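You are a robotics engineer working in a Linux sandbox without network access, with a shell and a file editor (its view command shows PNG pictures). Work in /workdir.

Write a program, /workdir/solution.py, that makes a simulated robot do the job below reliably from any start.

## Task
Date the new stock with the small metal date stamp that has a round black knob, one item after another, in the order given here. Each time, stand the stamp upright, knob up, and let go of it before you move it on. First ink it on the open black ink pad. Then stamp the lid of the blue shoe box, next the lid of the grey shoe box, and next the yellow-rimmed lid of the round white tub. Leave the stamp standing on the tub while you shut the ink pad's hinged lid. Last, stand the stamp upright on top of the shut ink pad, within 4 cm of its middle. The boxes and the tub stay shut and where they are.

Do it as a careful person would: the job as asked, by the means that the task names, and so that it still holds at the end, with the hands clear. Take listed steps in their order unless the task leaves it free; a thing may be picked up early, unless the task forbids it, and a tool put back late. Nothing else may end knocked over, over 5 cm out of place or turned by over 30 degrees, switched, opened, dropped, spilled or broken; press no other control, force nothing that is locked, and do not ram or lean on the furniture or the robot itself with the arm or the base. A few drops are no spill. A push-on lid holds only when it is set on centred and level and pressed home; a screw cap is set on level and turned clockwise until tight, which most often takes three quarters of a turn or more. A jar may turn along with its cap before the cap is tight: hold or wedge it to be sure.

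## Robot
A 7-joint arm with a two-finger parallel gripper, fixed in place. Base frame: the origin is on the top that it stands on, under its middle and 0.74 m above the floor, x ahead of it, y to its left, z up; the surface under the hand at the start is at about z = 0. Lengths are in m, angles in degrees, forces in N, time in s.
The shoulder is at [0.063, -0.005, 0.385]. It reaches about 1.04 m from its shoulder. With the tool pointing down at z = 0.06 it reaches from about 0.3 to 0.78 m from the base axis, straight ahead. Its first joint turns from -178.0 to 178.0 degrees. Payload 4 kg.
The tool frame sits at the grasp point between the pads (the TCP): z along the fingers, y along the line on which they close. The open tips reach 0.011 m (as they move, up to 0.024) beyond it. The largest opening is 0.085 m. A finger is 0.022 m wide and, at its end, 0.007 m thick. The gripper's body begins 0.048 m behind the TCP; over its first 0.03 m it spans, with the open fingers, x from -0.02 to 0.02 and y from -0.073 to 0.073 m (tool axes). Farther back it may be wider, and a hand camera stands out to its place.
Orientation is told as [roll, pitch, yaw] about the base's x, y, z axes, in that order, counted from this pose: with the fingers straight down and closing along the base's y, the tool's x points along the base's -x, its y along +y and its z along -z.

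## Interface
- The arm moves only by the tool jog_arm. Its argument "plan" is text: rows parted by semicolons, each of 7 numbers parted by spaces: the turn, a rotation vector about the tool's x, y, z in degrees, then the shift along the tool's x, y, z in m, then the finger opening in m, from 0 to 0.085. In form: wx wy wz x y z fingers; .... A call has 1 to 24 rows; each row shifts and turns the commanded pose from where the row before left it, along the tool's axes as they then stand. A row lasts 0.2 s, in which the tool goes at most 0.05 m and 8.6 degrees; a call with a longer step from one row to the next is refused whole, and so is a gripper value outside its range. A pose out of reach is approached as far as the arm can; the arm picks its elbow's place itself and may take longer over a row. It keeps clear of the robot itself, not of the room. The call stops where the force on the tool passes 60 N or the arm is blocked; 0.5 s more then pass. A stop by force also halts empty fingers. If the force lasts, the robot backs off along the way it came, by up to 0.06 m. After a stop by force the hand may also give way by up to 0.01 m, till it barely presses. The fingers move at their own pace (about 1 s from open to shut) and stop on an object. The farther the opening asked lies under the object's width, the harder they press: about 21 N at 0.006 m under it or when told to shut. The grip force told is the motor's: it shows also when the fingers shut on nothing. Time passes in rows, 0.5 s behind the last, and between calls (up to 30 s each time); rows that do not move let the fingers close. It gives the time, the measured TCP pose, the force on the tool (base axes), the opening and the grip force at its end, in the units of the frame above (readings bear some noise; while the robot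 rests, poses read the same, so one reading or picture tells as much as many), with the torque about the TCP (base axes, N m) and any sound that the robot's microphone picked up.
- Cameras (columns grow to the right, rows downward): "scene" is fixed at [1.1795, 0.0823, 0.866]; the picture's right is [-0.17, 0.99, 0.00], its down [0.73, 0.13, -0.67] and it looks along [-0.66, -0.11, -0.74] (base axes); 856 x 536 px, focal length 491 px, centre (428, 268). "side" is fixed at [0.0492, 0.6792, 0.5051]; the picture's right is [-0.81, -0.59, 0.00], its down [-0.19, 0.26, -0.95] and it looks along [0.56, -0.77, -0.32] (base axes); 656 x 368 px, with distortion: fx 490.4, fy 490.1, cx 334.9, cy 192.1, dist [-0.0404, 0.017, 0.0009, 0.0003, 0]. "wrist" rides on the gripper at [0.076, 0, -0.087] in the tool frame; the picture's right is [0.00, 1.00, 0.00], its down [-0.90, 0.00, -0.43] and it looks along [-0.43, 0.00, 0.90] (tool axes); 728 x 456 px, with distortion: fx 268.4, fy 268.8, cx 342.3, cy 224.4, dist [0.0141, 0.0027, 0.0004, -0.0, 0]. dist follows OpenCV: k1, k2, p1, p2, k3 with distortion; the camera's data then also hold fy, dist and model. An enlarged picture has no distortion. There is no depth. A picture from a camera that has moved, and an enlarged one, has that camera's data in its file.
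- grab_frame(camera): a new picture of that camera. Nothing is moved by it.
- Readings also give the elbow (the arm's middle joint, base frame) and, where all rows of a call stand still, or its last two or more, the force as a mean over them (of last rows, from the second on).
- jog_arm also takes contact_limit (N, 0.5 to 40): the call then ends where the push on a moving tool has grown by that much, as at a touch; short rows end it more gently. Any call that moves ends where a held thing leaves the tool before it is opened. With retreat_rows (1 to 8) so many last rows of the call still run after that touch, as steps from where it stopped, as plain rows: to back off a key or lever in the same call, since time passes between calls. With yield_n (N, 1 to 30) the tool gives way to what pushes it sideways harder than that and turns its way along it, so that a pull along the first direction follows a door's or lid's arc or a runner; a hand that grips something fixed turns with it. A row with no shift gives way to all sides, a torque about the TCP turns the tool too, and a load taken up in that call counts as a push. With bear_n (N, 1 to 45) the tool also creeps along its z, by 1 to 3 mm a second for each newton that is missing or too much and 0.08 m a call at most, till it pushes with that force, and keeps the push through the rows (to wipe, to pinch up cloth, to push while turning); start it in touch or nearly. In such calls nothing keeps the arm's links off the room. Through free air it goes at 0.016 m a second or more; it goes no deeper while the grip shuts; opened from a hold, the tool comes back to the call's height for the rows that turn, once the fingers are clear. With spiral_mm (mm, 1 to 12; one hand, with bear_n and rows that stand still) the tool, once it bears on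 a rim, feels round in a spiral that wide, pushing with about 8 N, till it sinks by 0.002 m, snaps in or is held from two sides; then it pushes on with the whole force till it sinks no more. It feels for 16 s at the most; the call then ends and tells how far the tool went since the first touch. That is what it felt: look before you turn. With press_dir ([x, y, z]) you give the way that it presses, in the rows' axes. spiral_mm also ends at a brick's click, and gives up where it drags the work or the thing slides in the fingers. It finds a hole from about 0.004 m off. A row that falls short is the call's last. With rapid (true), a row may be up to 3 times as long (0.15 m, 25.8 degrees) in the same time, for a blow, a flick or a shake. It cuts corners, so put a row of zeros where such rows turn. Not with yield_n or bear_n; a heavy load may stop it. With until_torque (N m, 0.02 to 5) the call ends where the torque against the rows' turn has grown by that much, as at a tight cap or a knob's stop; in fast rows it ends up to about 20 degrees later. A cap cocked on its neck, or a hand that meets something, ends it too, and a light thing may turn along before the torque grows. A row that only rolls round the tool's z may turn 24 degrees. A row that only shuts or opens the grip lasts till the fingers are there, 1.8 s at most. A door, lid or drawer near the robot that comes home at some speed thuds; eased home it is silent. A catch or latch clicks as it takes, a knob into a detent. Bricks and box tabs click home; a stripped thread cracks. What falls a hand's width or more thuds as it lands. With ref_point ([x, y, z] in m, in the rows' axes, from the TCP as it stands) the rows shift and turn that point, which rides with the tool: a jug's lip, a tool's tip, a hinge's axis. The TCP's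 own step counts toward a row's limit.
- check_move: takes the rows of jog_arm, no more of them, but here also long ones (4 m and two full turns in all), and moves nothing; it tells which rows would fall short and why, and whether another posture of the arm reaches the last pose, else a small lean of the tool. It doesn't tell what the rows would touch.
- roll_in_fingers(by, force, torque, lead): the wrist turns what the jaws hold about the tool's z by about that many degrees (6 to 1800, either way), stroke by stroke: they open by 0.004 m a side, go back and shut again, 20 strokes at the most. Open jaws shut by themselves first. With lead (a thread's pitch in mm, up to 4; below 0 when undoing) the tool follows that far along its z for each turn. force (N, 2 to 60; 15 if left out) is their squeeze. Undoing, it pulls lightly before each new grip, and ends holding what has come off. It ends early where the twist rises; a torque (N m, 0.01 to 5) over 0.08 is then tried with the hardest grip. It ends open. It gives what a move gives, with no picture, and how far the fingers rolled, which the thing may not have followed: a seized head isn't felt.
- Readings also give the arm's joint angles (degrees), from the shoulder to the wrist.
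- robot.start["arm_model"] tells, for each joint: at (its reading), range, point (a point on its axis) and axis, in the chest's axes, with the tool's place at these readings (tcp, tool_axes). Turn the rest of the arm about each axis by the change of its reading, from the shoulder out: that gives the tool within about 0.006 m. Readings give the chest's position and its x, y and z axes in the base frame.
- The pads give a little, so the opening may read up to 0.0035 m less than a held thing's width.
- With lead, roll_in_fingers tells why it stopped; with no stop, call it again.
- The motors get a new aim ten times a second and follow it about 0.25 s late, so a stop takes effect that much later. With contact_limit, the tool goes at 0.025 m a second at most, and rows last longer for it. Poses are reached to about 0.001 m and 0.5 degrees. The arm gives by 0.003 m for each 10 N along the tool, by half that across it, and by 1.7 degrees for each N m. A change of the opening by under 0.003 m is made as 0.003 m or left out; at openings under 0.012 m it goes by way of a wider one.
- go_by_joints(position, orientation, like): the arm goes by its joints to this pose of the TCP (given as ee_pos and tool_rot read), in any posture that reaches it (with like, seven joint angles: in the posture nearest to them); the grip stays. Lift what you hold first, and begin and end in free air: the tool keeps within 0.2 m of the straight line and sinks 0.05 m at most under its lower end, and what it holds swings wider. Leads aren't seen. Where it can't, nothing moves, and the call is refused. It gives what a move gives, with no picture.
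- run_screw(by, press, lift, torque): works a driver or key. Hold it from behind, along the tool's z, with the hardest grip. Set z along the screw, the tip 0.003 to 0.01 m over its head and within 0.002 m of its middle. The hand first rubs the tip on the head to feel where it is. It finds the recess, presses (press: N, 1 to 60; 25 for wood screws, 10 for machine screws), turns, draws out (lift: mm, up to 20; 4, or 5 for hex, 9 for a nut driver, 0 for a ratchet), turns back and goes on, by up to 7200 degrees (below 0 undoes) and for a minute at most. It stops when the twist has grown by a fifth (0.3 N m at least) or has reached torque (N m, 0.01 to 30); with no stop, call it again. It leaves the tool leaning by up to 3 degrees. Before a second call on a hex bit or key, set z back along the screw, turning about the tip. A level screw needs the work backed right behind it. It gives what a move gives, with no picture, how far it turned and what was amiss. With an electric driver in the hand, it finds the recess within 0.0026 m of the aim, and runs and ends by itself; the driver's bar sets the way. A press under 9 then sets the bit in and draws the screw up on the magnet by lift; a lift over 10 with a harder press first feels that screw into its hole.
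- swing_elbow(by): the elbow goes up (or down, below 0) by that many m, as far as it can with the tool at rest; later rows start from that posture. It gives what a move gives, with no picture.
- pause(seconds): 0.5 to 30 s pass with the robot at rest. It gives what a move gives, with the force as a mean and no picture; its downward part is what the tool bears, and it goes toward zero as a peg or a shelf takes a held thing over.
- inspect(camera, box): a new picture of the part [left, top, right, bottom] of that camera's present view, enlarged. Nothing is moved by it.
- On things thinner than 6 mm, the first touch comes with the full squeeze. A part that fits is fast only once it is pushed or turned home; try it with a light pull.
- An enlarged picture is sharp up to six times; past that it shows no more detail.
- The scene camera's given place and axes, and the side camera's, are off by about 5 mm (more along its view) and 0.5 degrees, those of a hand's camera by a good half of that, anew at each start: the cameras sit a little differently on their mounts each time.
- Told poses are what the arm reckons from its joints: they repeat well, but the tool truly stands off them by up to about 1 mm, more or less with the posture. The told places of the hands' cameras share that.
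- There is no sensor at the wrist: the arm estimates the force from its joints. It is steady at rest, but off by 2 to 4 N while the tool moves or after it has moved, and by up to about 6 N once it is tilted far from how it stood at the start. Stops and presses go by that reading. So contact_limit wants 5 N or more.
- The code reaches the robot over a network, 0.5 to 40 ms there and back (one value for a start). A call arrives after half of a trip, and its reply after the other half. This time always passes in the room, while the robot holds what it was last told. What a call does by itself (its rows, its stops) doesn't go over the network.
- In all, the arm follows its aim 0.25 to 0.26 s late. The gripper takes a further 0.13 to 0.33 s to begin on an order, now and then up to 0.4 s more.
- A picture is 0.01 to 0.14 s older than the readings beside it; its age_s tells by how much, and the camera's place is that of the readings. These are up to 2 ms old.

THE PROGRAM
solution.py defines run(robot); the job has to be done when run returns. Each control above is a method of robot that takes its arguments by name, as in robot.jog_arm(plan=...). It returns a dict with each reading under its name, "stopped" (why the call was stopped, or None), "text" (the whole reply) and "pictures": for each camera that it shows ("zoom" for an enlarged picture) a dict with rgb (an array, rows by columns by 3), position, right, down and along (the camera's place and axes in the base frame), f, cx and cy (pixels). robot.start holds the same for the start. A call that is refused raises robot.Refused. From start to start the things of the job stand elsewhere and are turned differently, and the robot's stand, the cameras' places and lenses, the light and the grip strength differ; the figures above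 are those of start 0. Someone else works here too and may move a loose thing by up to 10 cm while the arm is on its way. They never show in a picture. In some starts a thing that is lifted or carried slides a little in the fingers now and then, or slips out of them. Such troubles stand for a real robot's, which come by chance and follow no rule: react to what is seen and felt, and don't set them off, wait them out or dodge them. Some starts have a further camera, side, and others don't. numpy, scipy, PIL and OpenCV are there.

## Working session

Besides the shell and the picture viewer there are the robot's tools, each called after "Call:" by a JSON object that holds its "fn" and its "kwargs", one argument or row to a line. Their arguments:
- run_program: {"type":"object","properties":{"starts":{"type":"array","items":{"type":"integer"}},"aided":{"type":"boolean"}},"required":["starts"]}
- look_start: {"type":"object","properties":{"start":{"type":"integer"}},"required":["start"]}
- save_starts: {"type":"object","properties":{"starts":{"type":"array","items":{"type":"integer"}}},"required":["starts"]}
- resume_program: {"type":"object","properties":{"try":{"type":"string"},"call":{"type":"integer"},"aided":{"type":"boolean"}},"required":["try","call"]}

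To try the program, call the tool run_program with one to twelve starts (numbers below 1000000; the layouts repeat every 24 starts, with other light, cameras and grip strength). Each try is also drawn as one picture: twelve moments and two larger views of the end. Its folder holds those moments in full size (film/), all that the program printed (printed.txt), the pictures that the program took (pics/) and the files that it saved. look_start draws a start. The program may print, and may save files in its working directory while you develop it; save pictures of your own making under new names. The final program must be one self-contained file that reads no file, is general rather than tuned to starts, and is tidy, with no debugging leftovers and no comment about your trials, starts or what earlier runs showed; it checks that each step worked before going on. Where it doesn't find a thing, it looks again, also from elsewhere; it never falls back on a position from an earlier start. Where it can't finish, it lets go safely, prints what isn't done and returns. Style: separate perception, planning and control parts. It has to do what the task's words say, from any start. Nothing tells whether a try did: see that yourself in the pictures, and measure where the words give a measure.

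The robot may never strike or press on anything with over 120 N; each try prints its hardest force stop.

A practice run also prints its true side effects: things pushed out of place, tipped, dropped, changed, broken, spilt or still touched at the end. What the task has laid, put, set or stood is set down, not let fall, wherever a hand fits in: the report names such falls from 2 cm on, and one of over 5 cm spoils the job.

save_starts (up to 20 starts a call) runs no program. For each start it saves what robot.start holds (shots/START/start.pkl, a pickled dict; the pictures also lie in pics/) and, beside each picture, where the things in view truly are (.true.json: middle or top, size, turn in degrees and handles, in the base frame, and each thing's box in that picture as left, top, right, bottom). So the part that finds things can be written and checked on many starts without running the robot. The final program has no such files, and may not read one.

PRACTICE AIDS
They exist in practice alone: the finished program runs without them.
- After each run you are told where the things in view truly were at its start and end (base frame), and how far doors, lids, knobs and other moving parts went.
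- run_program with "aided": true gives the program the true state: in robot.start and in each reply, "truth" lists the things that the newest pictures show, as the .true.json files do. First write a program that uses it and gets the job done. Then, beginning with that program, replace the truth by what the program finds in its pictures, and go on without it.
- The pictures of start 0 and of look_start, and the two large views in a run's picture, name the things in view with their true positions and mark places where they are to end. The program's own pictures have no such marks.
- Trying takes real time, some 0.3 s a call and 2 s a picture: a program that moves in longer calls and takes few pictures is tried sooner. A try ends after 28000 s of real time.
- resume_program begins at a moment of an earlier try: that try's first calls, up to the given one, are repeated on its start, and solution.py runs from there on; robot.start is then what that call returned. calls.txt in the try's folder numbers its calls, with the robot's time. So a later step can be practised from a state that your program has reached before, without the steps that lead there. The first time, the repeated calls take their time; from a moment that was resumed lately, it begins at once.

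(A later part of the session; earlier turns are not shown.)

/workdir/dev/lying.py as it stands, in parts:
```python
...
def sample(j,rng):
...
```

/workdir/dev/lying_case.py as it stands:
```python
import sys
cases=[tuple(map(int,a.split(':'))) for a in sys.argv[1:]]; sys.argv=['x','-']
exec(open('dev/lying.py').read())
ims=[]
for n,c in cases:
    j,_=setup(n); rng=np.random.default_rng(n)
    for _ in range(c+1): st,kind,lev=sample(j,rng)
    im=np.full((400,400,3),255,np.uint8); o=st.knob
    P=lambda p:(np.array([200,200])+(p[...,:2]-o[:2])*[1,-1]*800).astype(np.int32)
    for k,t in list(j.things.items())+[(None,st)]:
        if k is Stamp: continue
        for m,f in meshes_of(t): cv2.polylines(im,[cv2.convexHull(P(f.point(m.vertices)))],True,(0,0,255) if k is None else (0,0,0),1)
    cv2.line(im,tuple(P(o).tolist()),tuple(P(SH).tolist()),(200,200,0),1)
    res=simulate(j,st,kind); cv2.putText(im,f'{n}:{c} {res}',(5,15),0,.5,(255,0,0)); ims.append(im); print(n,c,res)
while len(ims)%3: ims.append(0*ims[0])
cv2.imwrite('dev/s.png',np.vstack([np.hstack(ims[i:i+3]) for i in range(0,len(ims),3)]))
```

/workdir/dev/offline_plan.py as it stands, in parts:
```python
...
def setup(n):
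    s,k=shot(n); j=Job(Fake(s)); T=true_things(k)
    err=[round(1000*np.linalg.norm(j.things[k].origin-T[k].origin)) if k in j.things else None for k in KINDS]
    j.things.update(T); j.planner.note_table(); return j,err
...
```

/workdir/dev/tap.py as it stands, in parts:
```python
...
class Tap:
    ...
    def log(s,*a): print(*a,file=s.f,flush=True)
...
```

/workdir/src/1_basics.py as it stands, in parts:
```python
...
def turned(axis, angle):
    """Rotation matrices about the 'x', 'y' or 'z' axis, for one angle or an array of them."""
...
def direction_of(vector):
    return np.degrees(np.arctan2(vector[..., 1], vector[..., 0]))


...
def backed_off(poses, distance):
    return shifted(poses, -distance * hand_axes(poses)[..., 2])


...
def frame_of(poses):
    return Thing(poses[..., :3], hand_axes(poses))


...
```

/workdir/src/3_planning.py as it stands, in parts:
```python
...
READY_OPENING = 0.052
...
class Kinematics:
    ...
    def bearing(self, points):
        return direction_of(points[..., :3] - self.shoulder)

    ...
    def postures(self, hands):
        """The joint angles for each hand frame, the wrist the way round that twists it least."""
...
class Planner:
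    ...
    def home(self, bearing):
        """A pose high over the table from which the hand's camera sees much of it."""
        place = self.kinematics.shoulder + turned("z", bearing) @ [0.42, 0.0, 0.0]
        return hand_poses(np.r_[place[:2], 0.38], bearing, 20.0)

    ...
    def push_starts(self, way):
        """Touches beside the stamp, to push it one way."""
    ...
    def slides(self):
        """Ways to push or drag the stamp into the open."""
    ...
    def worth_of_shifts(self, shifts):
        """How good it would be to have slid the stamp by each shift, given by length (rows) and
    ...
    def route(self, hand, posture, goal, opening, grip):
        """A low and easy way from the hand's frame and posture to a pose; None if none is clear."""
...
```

Call:
{"fn": "run_program", "kwargs": {
  "starts": [19,9,7],
  "aided": true
}}

```text
start 19: the program ran to its end; ended at 783 s after 431 calls; force stops 0; side effects: dater tipped; dater was dropped, not set down; picture: runs/018_start19/film.png
truly, at the start (base frame, m): date stamp middle [0.407, 0.165, 0.041], turned -111.0 degrees; ink pad middle [0.559, 0.024, 0.007], turned 118.0 degrees; box lid middle [0.82, -0.175, 0.102], turned 180.0 degrees; box lid middle [0.4, -0.175, 0.102], turned 180.0 degrees; lid middle [0.939, 0.041, 0.106], turned -7.0 degrees; ink pad lid middle [0.511, -0.002, 0.04], turned to 110.1 degrees (shut 0.0, open 180.0); shoe box middle [0.4, -0.175, 0.058], turned 180.0 degrees; shoe box middle [0.82, -0.175, 0.058], turned 180.0 degrees
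truly, at the end (base frame, m): date stamp middle [0.612, -0.147, 0.014], turned -79.0 degrees; ink pad middle [0.559, 0.024, 0.007], turned 118.0 degrees; box lid middle [0.82, -0.175, 0.102], turned 180.0 degrees; box lid middle [0.398, -0.175, 0.102], turned -180.0 degrees; lid middle [0.939, 0.041, 0.106], turned -7.0 degrees; ink pad lid middle [0.511, -0.002, 0.04], turned to 110.1 degrees (shut 0.0, open 180.0); shoe box middle [0.82, -0.175, 0.058], turned 180.0 degrees; shoe box middle [0.398, -0.175, 0.058], turned -180.0 degrees; soda crystals tub middle [0.939, 0.041, 0.054], turned -7.0 degrees
truly, parts that move: ink pad lid turns from 0 (shut) to 180 (open) degrees: 110.1 at the start, 110.1 to 110.1 on the way, 110.1 at the end
   found Stamp([0.868, -0.008, 0.0] yaw 22 tilt 0 dir 0 ERR [0, -1, -1] tyaw -157.0 ttilt 0) call 39
   found Stamp([0.865, 0.001, 0.013] yaw -160 tilt 88 dir 110 ERR [0, 0, 0] tyaw -160.0 ttilt 88) call 59
   OK Tub after 129 s call 104
   found Stamp([0.651, -0.143, 0.013] yaw -90 tilt 88 dir -180 ERR [2, -1, 0] tyaw -90.0 ttilt 88) call 137
   found Stamp([0.652, -0.144, 0.013] yaw -87 tilt 88 dir -177 ERR [2, 0, 0] tyaw -87.0 ttilt 88) call 164
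   found Stamp([0.651, -0.144, 0.013] yaw -86 tilt 88 dir -176 ERR [1, 0, 0] tyaw -86.0 ttilt 88) call 188
   found Stamp([0.653, -0.144, 0.013] yaw -83 tilt 88 dir -173 ERR [2, -1, 0] tyaw -83.0 ttilt 88) call 213
   found Stamp([0.505, 0.029, 0.013] yaw 116 tilt 0 dir 0 ERR [-107, 174, 39] tyaw -80.0 ttilt 88) call 287
   found Stamp([0.654, -0.139, 0.013] yaw -80 tilt 88 dir -170 ERR [2, -1, 0] tyaw -80.0 ttilt 88) call 302
   found Stamp([0.654, -0.139, 0.013] yaw -79 tilt 88 dir -169 ERR [1, 0, 0] tyaw -79.0 ttilt 88) call 327
   found Stamp([0.655, -0.139, 0.013] yaw -79 tilt 88 dir -169 ERR [2, -1, 0] tyaw -79.0 ttilt 88) call 352
   found Stamp([0.653, -0.138, 0.013] yaw -81 tilt 88 dir -171 ERR [2, -1, 0] tyaw -81.0 ttilt 88) call 388
   found Stamp([0.654, -0.14, 0.013] yaw -79 tilt 88 dir -169 ERR [2, -1, 0] tyaw -79.0 ttilt 88) call 415
Not done: drop1, drop2, drop3 (the stamp has left the fingers).
calls 431 pics 101 clock 783.4 cpu 142 {'take_stamp': 15, 'put_stamp': 2, 'slide': 10, 'find': 12, 'shut_pad': 0, 'go_home': 1}

start 9: the program ran to its end; ended at 600 s after 349 calls; force stops 0; side effects: dater tipped; dater was dropped, not set down; picture: runs/018_start9/film.png
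truly, at the start (base frame, m): date stamp middle [0.356, 0.154, 0.041], turned 137.0 degrees; ink pad middle [0.645, 0.058, 0.007], turned -102.0 degrees; box lid middle [0.82, -0.128, 0.102], turned 180.0 degrees; box lid middle [0.4, -0.128, 0.102], turned 180.0 degrees; lid middle [0.862, 0.121, 0.106], turned 81.0 degrees; ink pad lid middle [0.698, 0.046, 0.04], turned to 110.1 degrees (shut 0.0, open 180.0); shoe box middle [0.4, -0.128, 0.058], turned 180.0 degrees
truly, at the end (base frame, m): date stamp middle [0.753, 0.018, 0.014], turned -92.0 degrees; ink pad middle [0.645, 0.058, 0.007], turned -102.0 degrees; box lid middle [0.82, -0.131, 0.102], turned -180.0 degrees; box lid middle [0.4, -0.128, 0.102], turned 180.0 degrees; lid middle [0.862, 0.121, 0.106], turned 81.0 degrees; ink pad lid middle [0.709, 0.044, 0.031], turned to 131.9 degrees (shut 0.0, open 180.0); soda crystals tub middle [0.862, 0.121, 0.054], turned 81.0 degrees; shoe box middle [0.82, -0.131, 0.058], turned -180.0 degrees
truly, parts that move: ink pad lid turns from 0 (shut) to 180 (open) degrees: 110.1 at the start, 110.1 to 132 on the way, 131.9 at the end
   found Stamp([0.766, 0.059, 0.0] yaw 30 tilt 0 dir 0 ERR [-1, -1, -1] tyaw 29.0 ttilt 0) call 38
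   OK Tub after 48 s call 57
   found Stamp([0.503, -0.051, 0.12] yaw 8 tilt 0 dir 0 ERR [-1, 1, 1] tyaw 8.0 ttilt 0) call 80
   OK Tub after 51 s call 102
MOVED 179.3 box0 [0.82, -0.128, 0.102] [0.82, -0.131, 0.102] 180.0 -180.0
   found Stamp([0.876, -0.005, 0.013] yaw -110 tilt 88 dir 160 ERR [-1, 0, 0] tyaw -111.0 ttilt 88) call 124
   found Stamp([0.847, 0.019, 0.013] yaw -102 tilt 88 dir 168 ERR [0, 1, 0] tyaw -103.0 ttilt 88) call 150
   found Stamp([0.79, 0.019, 0.013] yaw -101 tilt 88 dir 169 ERR [0, 0, 0] tyaw -103.0 ttilt 88) call 173
   found Stamp([0.79, 0.018, 0.013] yaw -102 tilt 88 dir 168 ERR [0, 0, 0] tyaw -102.0 ttilt 88) call 199
   found Stamp([0.79, 0.019, 0.013] yaw -101 tilt 88 dir 169 ERR [-1, 0, 0] tyaw -102.0 ttilt 88) call 220
   found Stamp([0.79, 0.018, 0.013] yaw -98 tilt 88 dir 172 ERR [-1, 0, 0] tyaw -99.0 ttilt 88) call 247
   found Stamp([0.791, 0.017, 0.013] yaw -94 tilt 88 dir 176 ERR [-1, 0, 0] tyaw -95.0 ttilt 88) call 270
   found Stamp([0.791, 0.016, 0.013] yaw -93 tilt 88 dir 177 ERR [-1, 1, 0] tyaw -94.0 ttilt 88) call 291
SETBACK 296 506.5 travel_for there is no way to reach it
   found Stamp([0.791, 0.016, 0.013] yaw -93 tilt 88 dir 177 ERR [-1, 0, 0] tyaw -94.0 ttilt 88) call 306
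   found Stamp([0.792, 0.02, 0.013] yaw -92 tilt 88 dir 178 ERR [-1, 2, 0] tyaw -94.0 ttilt 88) call 331
Not done: drop2, drop3 (there is no way to reach it).
calls 349 pics 85 clock 600.3 cpu 110 {'take_stamp': 15, 'put_stamp': 2, 'slide': 9, 'find': 12, 'shut_pad': 0, 'go_home': 2}

start 7: the program ran to its end; ended at 411 s after 248 calls; force stops 0; side effects: dater tipped; dater was dropped, not set down; picture: runs/018_start7/film.png
truly, at the start (base frame, m): date stamp middle [0.564, 0.419, 0.041], turned -131.0 degrees; ink pad middle [0.552, 0.07, 0.007], turned -3.0 degrees; box lid middle [0.294, -0.17, 0.102], turned 90.0 degrees; box lid middle [0.294, 0.25, 0.102], turned 90.0 degrees; lid middle [0.481, -0.089, 0.106], turned -23.0 degrees; ink pad lid middle [0.555, 0.124, 0.04], turned to 110.1 degrees (shut 0.0, open 180.0); green-striped trainer middle [0.07, 0.618, 0.447], turned 180.0 degrees; shoe box middle [0.294, 0.25, 0.058], turned 90.0 degrees; trail shoe middle [0.062, 0.619, 0.278], turned -179.0 degrees; green-striped trainer middle [0.069, 0.731, 0.446], turned 179.0 degrees; knit trainer middle [0.055, 0.628, 0.623], turned -178.0 degrees; trail shoe middle [0.06, 0.731, 0.277], turned 179.0 degrees; mesh trainer middle [0.062, 0.629, 0.101], turned -179.0 degrees
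truly, at the end (base frame, m): date stamp middle [0.284, 0.025, 0.014], turned -164.0 degrees; ink pad middle [0.552, 0.07, 0.007], turned -3.0 degrees; box lid middle [0.294, -0.171, 0.102], turned 90.0 degrees; box lid middle [0.294, 0.251, 0.102], turned 90.0 degrees; lid middle [0.481, -0.089, 0.106], turned -23.0 degrees; ink pad lid middle [0.555, 0.124, 0.04], turned to 110.1 degrees (shut 0.0, open 180.0); soda crystals tub middle [0.481, -0.089, 0.054], turned -23.0 degrees; shoe box middle [0.294, -0.171, 0.058], turned 90.0 degrees; shoe box middle [0.294, 0.251, 0.058], turned 90.0 degrees
truly, parts that move: ink pad lid turns from 0 (shut) to 180 (open) degrees: 110.1 at the start, 110.1 to 110.1 on the way, 110.1 at the end
   found Stamp([0.274, 0.063, 0.013] yaw 17 tilt 88 dir -73 ERR [0, -2, 0] tyaw -163.0 ttilt 88) call 39
   found Stamp([0.274, 0.064, 0.013] yaw 16 tilt 88 dir -74 ERR [-1, -1, 0] tyaw -163.0 ttilt 88) call 64
   found Stamp([0.273, 0.063, 0.013] yaw 16 tilt 88 dir -74 ERR [-1, -2, 0] tyaw -164.0 ttilt 88) call 87
   found Stamp([0.275, 0.063, 0.013] yaw 16 tilt 88 dir -74 ERR [0, -2, 0] tyaw -164.0 ttilt 88) call 112
   found Stamp([0.272, 0.063, 0.013] yaw 16 tilt 88 dir -74 ERR [-1, 0, 0] tyaw -163.0 ttilt 88) call 136
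   found Stamp([0.273, 0.063, 0.013] yaw 16 tilt 88 dir -74 ERR [-1, -1, 0] tyaw -164.0 ttilt 88) call 159
   found Stamp([0.273, 0.063, 0.013] yaw 16 tilt 88 dir -74 ERR [-1, -1, 0] tyaw -164.0 ttilt 88) call 184
   found Stamp([0.273, 0.063, 0.013] yaw 16 tilt 88 dir -74 ERR [-1, -1, 0] tyaw -164.0 ttilt 88) call 209
   found Stamp([0.273, 0.064, 0.013] yaw 15 tilt 88 dir -75 ERR [-1, 0, 0] tyaw -164.0 ttilt 88) call 232
Not done: drop0, drop1, drop2, drop3 (the stamp has left the fingers).
calls 248 pics 62 clock 410.6 cpu 82 {'take_stamp': 11, 'put_stamp': 0, 'slide': 9, 'find': 9, 'shut_pad': 0, 'go_home': 1}
```

```bash
cd /workdir; cat > dev/sl.sh <<'EOF'
# usage: sl.sh run fromcall n
awk -v a=$2 '/^ +[0-9]+ /{n=$1} n>=a' runs/$1/log.txt | grep -E -A4 '^>> slide' | grep -E '^>> slide|jog' | sed -e 's/stopped in row [0-9]*: the force on the tool changed.*/TOUCH/' -e 's/, /,/g' -e 's/ \[[-0-9,]*\] \(\[[-0-9,]*\]\)/ \1/' | cut -c1-130 | head -$3
EOF
bash dev/sl.sh 018_start19 137 25; echo; bash dev/sl.sh 018_start9 124 25; echo;  bash dev/sl.sh 018_start7 39 20
```

```text
>> slide(Move([0.631,-0.143,0.051,0.197,0.0,0.0] [-0.0,0.088,0.0] (False,True)))
   148 jog 260.5 [0.6309,-0.1432,0.0508] [-0.1,0.0,180.0] 0.0 [-1,-2,2] TOUCH
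   149 jog 261.4 [0.6311,-0.1432,0.0507] [-0.1,-0.1,180.0] 0.0 [-4,-2,8]  
   150 jog 265.8 [0.6309,-0.0548,0.0463] [0.1,-0.1,-179.7] 0.0 [0,-4,0]  
>> slide(Move([0.63,-0.137,0.053,0.159,5.0,-20.0] [-0.0,0.108,0.0] (False,True)))
   175 jog 303.3 [0.6291,-0.1347,0.0513] [20.0,4.9,-179.8] 0.0 [-1,-1,3] TOUCH
   176 jog 304.2 [0.6292,-0.1349,0.0511] [20.1,4.8,-179.8] 0.0 [-3,-1,9]  
   177 jog 309.3 [0.6285,-0.0268,0.0476] [20.1,4.9,-179.8] 0.0 [-1,0,1]  
   178 jog 310.2 [0.6284,-0.0276,0.0577] [20.0,4.9,-179.8] 0.0 [-1,0,2]  
>> slide(Move([0.627,-0.128,0.052,-14.916,30.0,-40.0] [-0.0,0.108,0.0] (False,True)))
   199 jog 343.0 [0.6258,-0.1268,0.0504] [40.0,29.9,165.2] 0.0 [-2,0,2] TOUCH
   200 jog 343.9 [0.6258,-0.1269,0.0503] [40.2,30.0,165.2] 0.0 [-4,0,9]  
   201 jog 349.1 [0.6247,-0.0197,0.0468] [39.8,29.8,165.3] 0.0 [1,0,2]  
   202 jog 350.0 [0.6246,-0.02,0.0561] [39.8,29.8,165.3] 0.0 [0,-2,1]  
>> slide(Move([0.63,-0.132,0.051,15.158,-5.0,-40.0] [-0.0,0.108,0.0] (False,True)))
   224 jog 388.1 [0.6299,-0.1295,0.0481] [40.1,-5.0,-164.9] 0.0 [-1,0,1] TOUCH
   225 jog 389.0 [0.63,-0.1297,0.048] [40.0,-5.0,-165.0] 0.0 [-3,0,7]  
   226 jog 394.1 [0.6274,-0.0219,0.0438] [39.8,-5.2,-164.9] 0.0 [-2,0,1]  
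>> slide(Move([0.63,-0.135,0.052,30.258,0.0,-20.0] [-0.0,0.108,0.0] (False,True)))
   313 jog 572.1 [0.6294,-0.1334,0.0506] [20.0,0.0,-149.7] 0.0 [-1,1,1] TOUCH
   314 jog 573.0 [0.6295,-0.1335,0.0504] [20.1,0.0,-149.8] 0.0 [-3,1,8]  
   315 jog 578.2 [0.6277,-0.0259,0.0469] [20.0,0.0,-149.7] 0.0 [0,-1,2]  
   316 jog 579.1 [0.6272,-0.0261,0.0569] [20.0,0.1,-149.8] 0.0 [1,0,1]  
>> slide(Move([0.63,-0.135,0.052,-149.801,0.0,20.0] [-0.0,0.108,0.0] (False,True)))
   337 jog 616.1 [0.6293,-0.1342,0.0506] [-19.6,0.0,30.3] 0.0 [1,0,2] TOUCH

>> slide(Move([0.849,0.003,0.053,-88.028,5.0,20.0] [-0.06,0.032,0.0] (False,True)))
   135 jog 219.9 [0.8501,0.0045,0.052] [-20.0,4.9,92.2] 0.0 [-1,-2,4] TOUCH
   136 jog 220.9 [0.8508,0.0045,0.0521] [-20.2,4.9,92.2] 0.0 [-3,-2,7]  
   138 jog 225.7 [0.7906,0.0358,0.0497] [-20.3,5.0,92.2] 0.0 [2,-2,5]  
>> slide(Move([0.861,0.028,0.044,76.972,0.0,-20.0] [-0.068,-0.002,0.0] (False,False)))
   161 jog 270.7 [0.7937,0.0253,0.0449] [20.1,0.2,-103.0] 0.0 [3,-3,5]  
   162 jog 271.6 [0.8028,0.0259,0.0435] [19.9,0.3,-103.0] 0.0 [-1,-1,3]  
   163 jog 273.3 [0.7698,0.0336,0.1375] [20.0,0.3,-103.0] 0.0 [0,-1,4]  
>> slide(Move([0.768,0.031,0.053,1.972,5.0,-20.0] [0.011,0.047,0.0] (False,True)))
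   182 jog 305.1 [0.7668,0.03,0.0525] [20.0,5.1,-177.8] 0.0 [-1,0,4] TOUCH
   183 jog 306.1 [0.7668,0.03,0.0525] [20.0,5.3,-177.9] 0.0 [-2,0,8]  
   184 jog 308.8 [0.7767,0.0768,0.0481] [20.0,5.2,-177.8] 0.0 [1,-2,2]  
>> slide(Move([0.759,0.025,0.053,-14.733,30.0,0.0] [0.046,0.013,0.0] (False,True)))
   206 jog 349.3 [0.7595,0.0258,0.0534] [-0.4,30.2,165.3] 0.0 [-1,-1,4] TOUCH
   207 jog 350.2 [0.76,0.0257,0.0533] [-0.4,30.5,165.2] 0.0 [-2,-1,8]  
   208 jog 351.3 [0.762,0.0274,0.0538] [-0.4,30.2,165.3] 0.0 [-1,-1,3] TOUCH
   209 jog 352.2 [0.7622,0.0264,0.0634] [-0.4,30.2,165.3] 0.0 [-1,-2,3]  
>> slide(Move([0.761,0.033,0.054,-14.733,30.0,-20.0] [0.012,0.046,0.0] (False,True)))
   231 jog 388.3 [0.7614,0.0335,0.054] [20.2,30.3,165.4] 0.0 [-1,0,2] TOUCH
   232 jog 389.2 [0.7617,0.0335,0.0539] [20.3,30.4,165.4] 0.0 [-3,0,8]  
   233 jog 391.9 [0.7734,0.0802,0.0499] [20.3,30.3,165.4] 0.0 [-3,-2,3]  
>> slide(Move([0.771,0.02,0.051,60.256,0.0,0.0] [0.012,0.046,0.0] (False,True)))
   256 jog 438.8 [0.7708,0.0201,0.0514] [-0.1,0.0,-119.7] 0.0 [-1,-2,5] TOUCH
   257 jog 439.7 [0.7711,0.0202,0.0513] [0.0,0.0,-119.7] 0.0 [-3,-2,10]  
   258 jog 442.4 [0.7826,0.067,0.0477] [-0.1,-0.1,-119.8] 0.0 [-2,-1,5]  

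>> slide(Move([0.288,0.044,0.053,104.887,5.0,20.0] [0.168,-0.0,0.0] (False,True)))
   50 jog 83.6 [0.2894,0.0458,0.0515] [-19.6,5.2,-75.2] 0.0 [0,1,2] TOUCH
   51 jog 84.5 [0.2893,0.0458,0.0513] [-19.7,5.1,-75.2] 0.0 [0,1,12]  
   52 jog 85.8 [0.2971,0.0454,0.0514] [-20.5,5.1,-75.4] 0.0 [0,1,0] TOUCH
   53 jog 86.8 [0.2969,0.0456,0.0615] [-20.5,5.1,-75.3] 0.0 [0,1,1]  
>> slide(Move([0.288,0.044,0.052,-89.752,0.0,-20.0] [0.188,0.001,0.0] (False,True)))
   73 jog 122.6 [0.2884,0.0446,0.0508] [19.8,0.1,90.1] 0.0 [2,1,0] TOUCH
   74 jog 123.5 [0.2882,0.0447,0.0506] [19.9,0.2,90.1] 0.0 [2,2,10]  
   75 jog 124.8 [0.2946,0.0447,0.0508] [20.4,0.3,90.1] 0.0 [0,1,1] TOUCH
   76 jog 125.7 [0.2947,0.0449,0.0602] [20.4,0.3,90.1] 0.0 [1,1,2]  
>> slide(Move([0.287,0.042,0.052,75.137,0.0,20.0] [0.188,0.0,0.0] (False,True)))
   98 jog 163.0 [0.2896,0.0403,0.0507] [-20.0,0.2,-104.6] 0.0 [2,0,1] TOUCH
   99 jog 163.9 [0.2894,0.0404,0.0505] [-20.1,0.0,-104.6] 0.0 [2,0,11]  
   100 jog 165.2 [0.2967,0.0404,0.0504] [-20.4,-0.7,-104.6] 0.0 [0,2,0] TOUCH
   101 jog 166.1 [0.2964,0.0403,0.0605] [-20.3,-0.6,-104.6] 0.0 [0,1,0]  
>> slide(Move([0.289,0.044,0.053,105.172,5.0,20.0] [0.168,0.001,0.0] (False,True)))
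   123 jog 203.8 [0.2899,0.0444,0.0515] [-20.1,5.2,-74.8] 0.0 [1,2,1] TOUCH
   124 jog 204.7 [0.29,0.0445,0.0513] [-20.2,5.0,-74.8] 0.0 [1,2,12]  
   125 jog 206.4 [0.3103,0.0449,0.052] [-20.3,5.1,-74.9] 0.0 [1,1,0] TOUCH
   126 jog 207.3 [0.3102,0.0449,0.0622] [-20.4,5.1,-74.9] 0.0 [-1,0,0]  
```

```bash
cd /workdir; export OMP_NUM_THREADS=1; (NODRAG=1 HARD=1 timeout 570 python3 dev/lying.py 0 10 10 > /tmp/a.txt & NODRAG=1 HARD=1 timeout 570 python3 dev/lying.py 10 20 10 > /tmp/b.txt; wait); cat /tmp/a.txt /tmp/b.txt > /tmp/hard.txt; wc -l /tmp/hard.txt; grep -v ' ok ' /tmp/hard.txt;  NODRAG=1 HARD=1 python3 dev/lying_case.py $(grep -v ' ok ' /tmp/hard.txt | awk '{print $1":"$2}' | head -12) >/dev/null
```

```text
200 /tmp/hard.txt
2 5 BlueBox [0.57, 0.46, 0.02] r0.69 dir-21 wall1  push4 push10 push4 push6 push4 push4 push6 push8 push6 L10 lay LOOP 26s
2 9 Pad [0.66, 0.74, 0.02] r0.95 dir-69 wall1  push4 NOPICK 1s
5 8 GreyBox [0.76, -0.23, 0.02] r0.73 dir-100 wall0  NOPICK 1s
6 6 BlueBox [0.62, 0.01, 0.02] r0.56 dir-110 wall1  push4 push8 NOPLACE 5s
7 2 BlueBox [0.4, 0.03, 0.02] r0.34 dir117 wall1  NOPICK 1s
7 6 GreyBox [0.25, 0.07, 0.02] r0.20 dir-5 wall1  NOPICK 0s
7 7 Tub [0.3, 0.0, 0.02] r0.24 dir-109 wall2  NOPICK 1s
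8 3 Pad [0.67, 0.13, 0.02] r0.62 dir-68 wall3  NOPICK 2s
9 0 GreyBox [0.6, -0.13, 0.02] r0.56 dir-106 wall0  push6 push4 push4 push10 push6 NOPICK 11s
9 3 Tub [0.76, 0.02, 0.02] r0.70 dir-43 wall2  NOPICK 1s
9 4 Pad [0.91, -0.01, 0.02] r0.85 dir6 wall1  NOPICK 0s
9 7 Pad [0.72, 0.07, 0.02] r0.66 dir-97 wall1  NOPLACE 1s
9 9 Pad [0.83, 0.05, 0.02] r0.77 dir98 wall2  push4 NOPICK 1s
10 6 GreyBox [0.28, -0.06, 0.02] r0.23 dir-135 wall1  NOPICK 1s
19 2 Pad [0.87, -0.02, 0.02] r0.81 dir157 wall1  NOPICK 0s
19 9 GreyBox [0.63, -0.25, 0.02] r0.62 dir-22 wall2  push16 push4 push4 push6 push6 push6 push6 push6 push6 push6 LOOP 16s
```

View /workdir/dev/s.png

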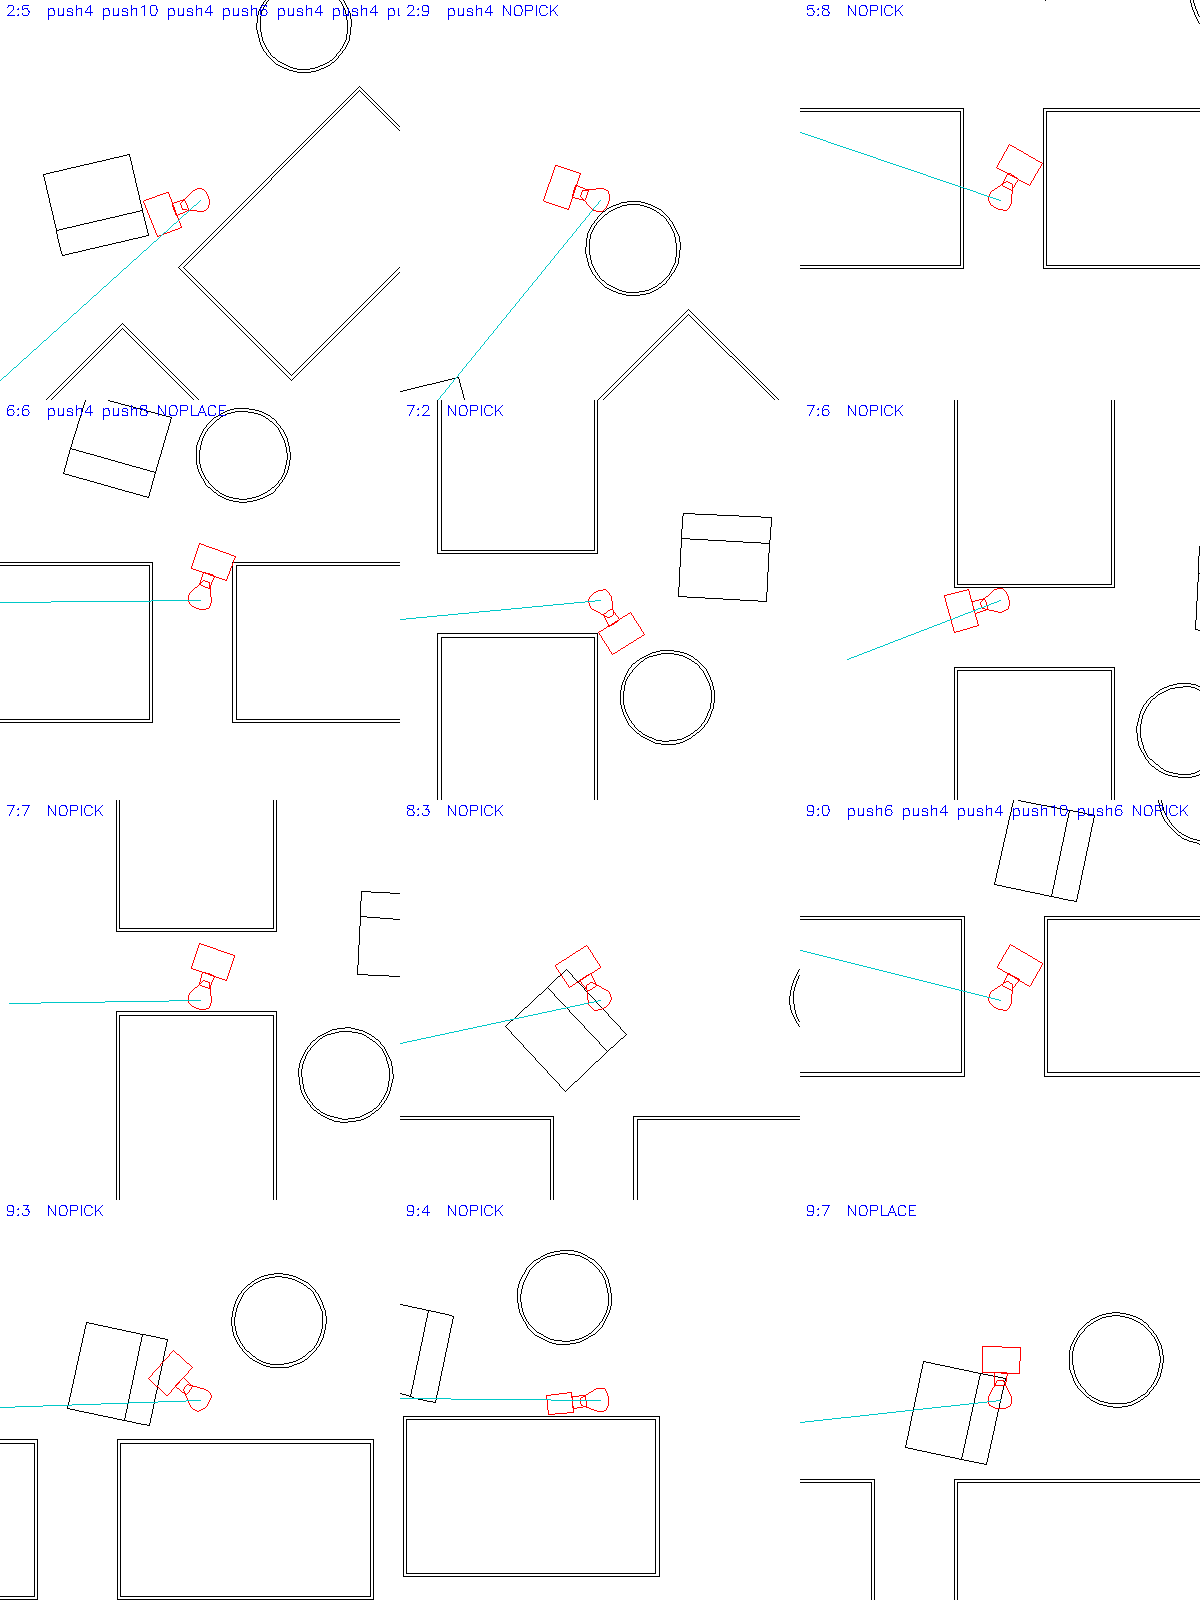

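```bash
cd /workdir; cat > dev/why.py <<'EOF'
import sys
cases=[tuple(map(int,a.split(':'))) for a in sys.argv[1:]]; sys.argv=['x','-']
exec(open('dev/lying.py').read())
for n,c in cases:
    j,_=setup(n); rng=np.random.default_rng(n)
    for _ in range(c+1): st,kind,lev=sample(j,rng)
    pl=j.planner; j.things[Stamp]=st
    lengths=np.arange(0.02,0.27,0.02); ways=turned('z',np.arange(0,360,15))@j.things[GreyBox].axes[:,0]
    W=pl.worth_of_shifts(lengths[:,None,None]*ways).T
    print(n,c,' '.join('%d:%dcm/%d'%(direction_of(w),2*np.isfinite(x).sum(),len(pl.push_starts(w))) for w,x in zip(ways,W) if np.isfinite(x[0])))
    S=pl.slides(); hand=pl.home(j.kinematics.bearing(st.origin)); post=j.kinematics.postures(frame_of(hand))
    print('   slides',len(S),'routes',sum(bool(pl.route(frame_of(hand),post,backed_off(m.pose,.1),READY_OPENING,None)) for m in S[:10]))
EOF
export OMP_NUM_THREADS=1; NODRAG=1 HARD=1 python3 dev/why.py 7:7 7:2 7:6 5:8 8:3 9:4 9:3 10:6 19:2
```

```text
7 7 149:2cm/8 165:4cm/8 180:8cm/8 0:14cm/0 14:4cm/0 30:2cm/0
   slides 0 routes 0
7 2 90:4cm/0 105:4cm/0 119:4cm/0 135:6cm/0 -90:2cm/8 -75:2cm/8 -59:2cm/8 -45:2cm/8 -30:2cm/8 -14:2cm/8 0:2cm/0 14:8cm/0 30:6cm/0 44:6cm/0 59:8cm/0 75:26cm/0
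   slides 0 routes 0
7 6 -90:4cm/0 -75:4cm/0 -59:4cm/0 -45:6cm/0 -30:8cm/0 -14:16cm/0 0:22cm/0
   slides 0 routes 0
5 8 180:2cm/0 -165:2cm/0 -150:2cm/0 -135:4cm/0 -120:6cm/0 -105:10cm/8 -90:8cm/8 89:20cm/0 104:26cm/1 120:6cm/0 134:4cm/0 149:2cm/0 165:2cm/0
   slides 0 routes 0
8 3 -45:18cm/8 -30:26cm/8 -15:24cm/8 0:22cm/8 14:2cm/8
   slides 0 routes 0
9 4 180:14cm/0 0:8cm/8 14:8cm/0 29:8cm/0 44:8cm/0 59:6cm/0 75:6cm/0 89:6cm/0 104:6cm/0 120:6cm/0 134:8cm/0 149:14cm/0 165:14cm/0
   slides 0 routes 0
9 3 -105:2cm/8 -90:2cm/8 -75:2cm/2 -60:4cm/0 -45:4cm/0 -30:6cm/7 -15:14cm/8 0:8cm/8 14:6cm/8 29:6cm/0 44:6cm/0 59:6cm/0 75:10cm/0
   slides 0 routes 0
10 6 180:10cm/8 -165:10cm/8 -150:6cm/1 -135:4cm/0 -120:4cm/0 -105:2cm/0 -90:2cm/0 -75:2cm/0 -59:4cm/0 -45:4cm/0 -30:6cm/0 -14:16cm/1 0:24cm/0
   slides 0 routes 0
19 2 180:24cm/0 0:2cm/8 134:2cm/0 149:26cm/0 165:26cm/0
   slides 0 routes 0
```

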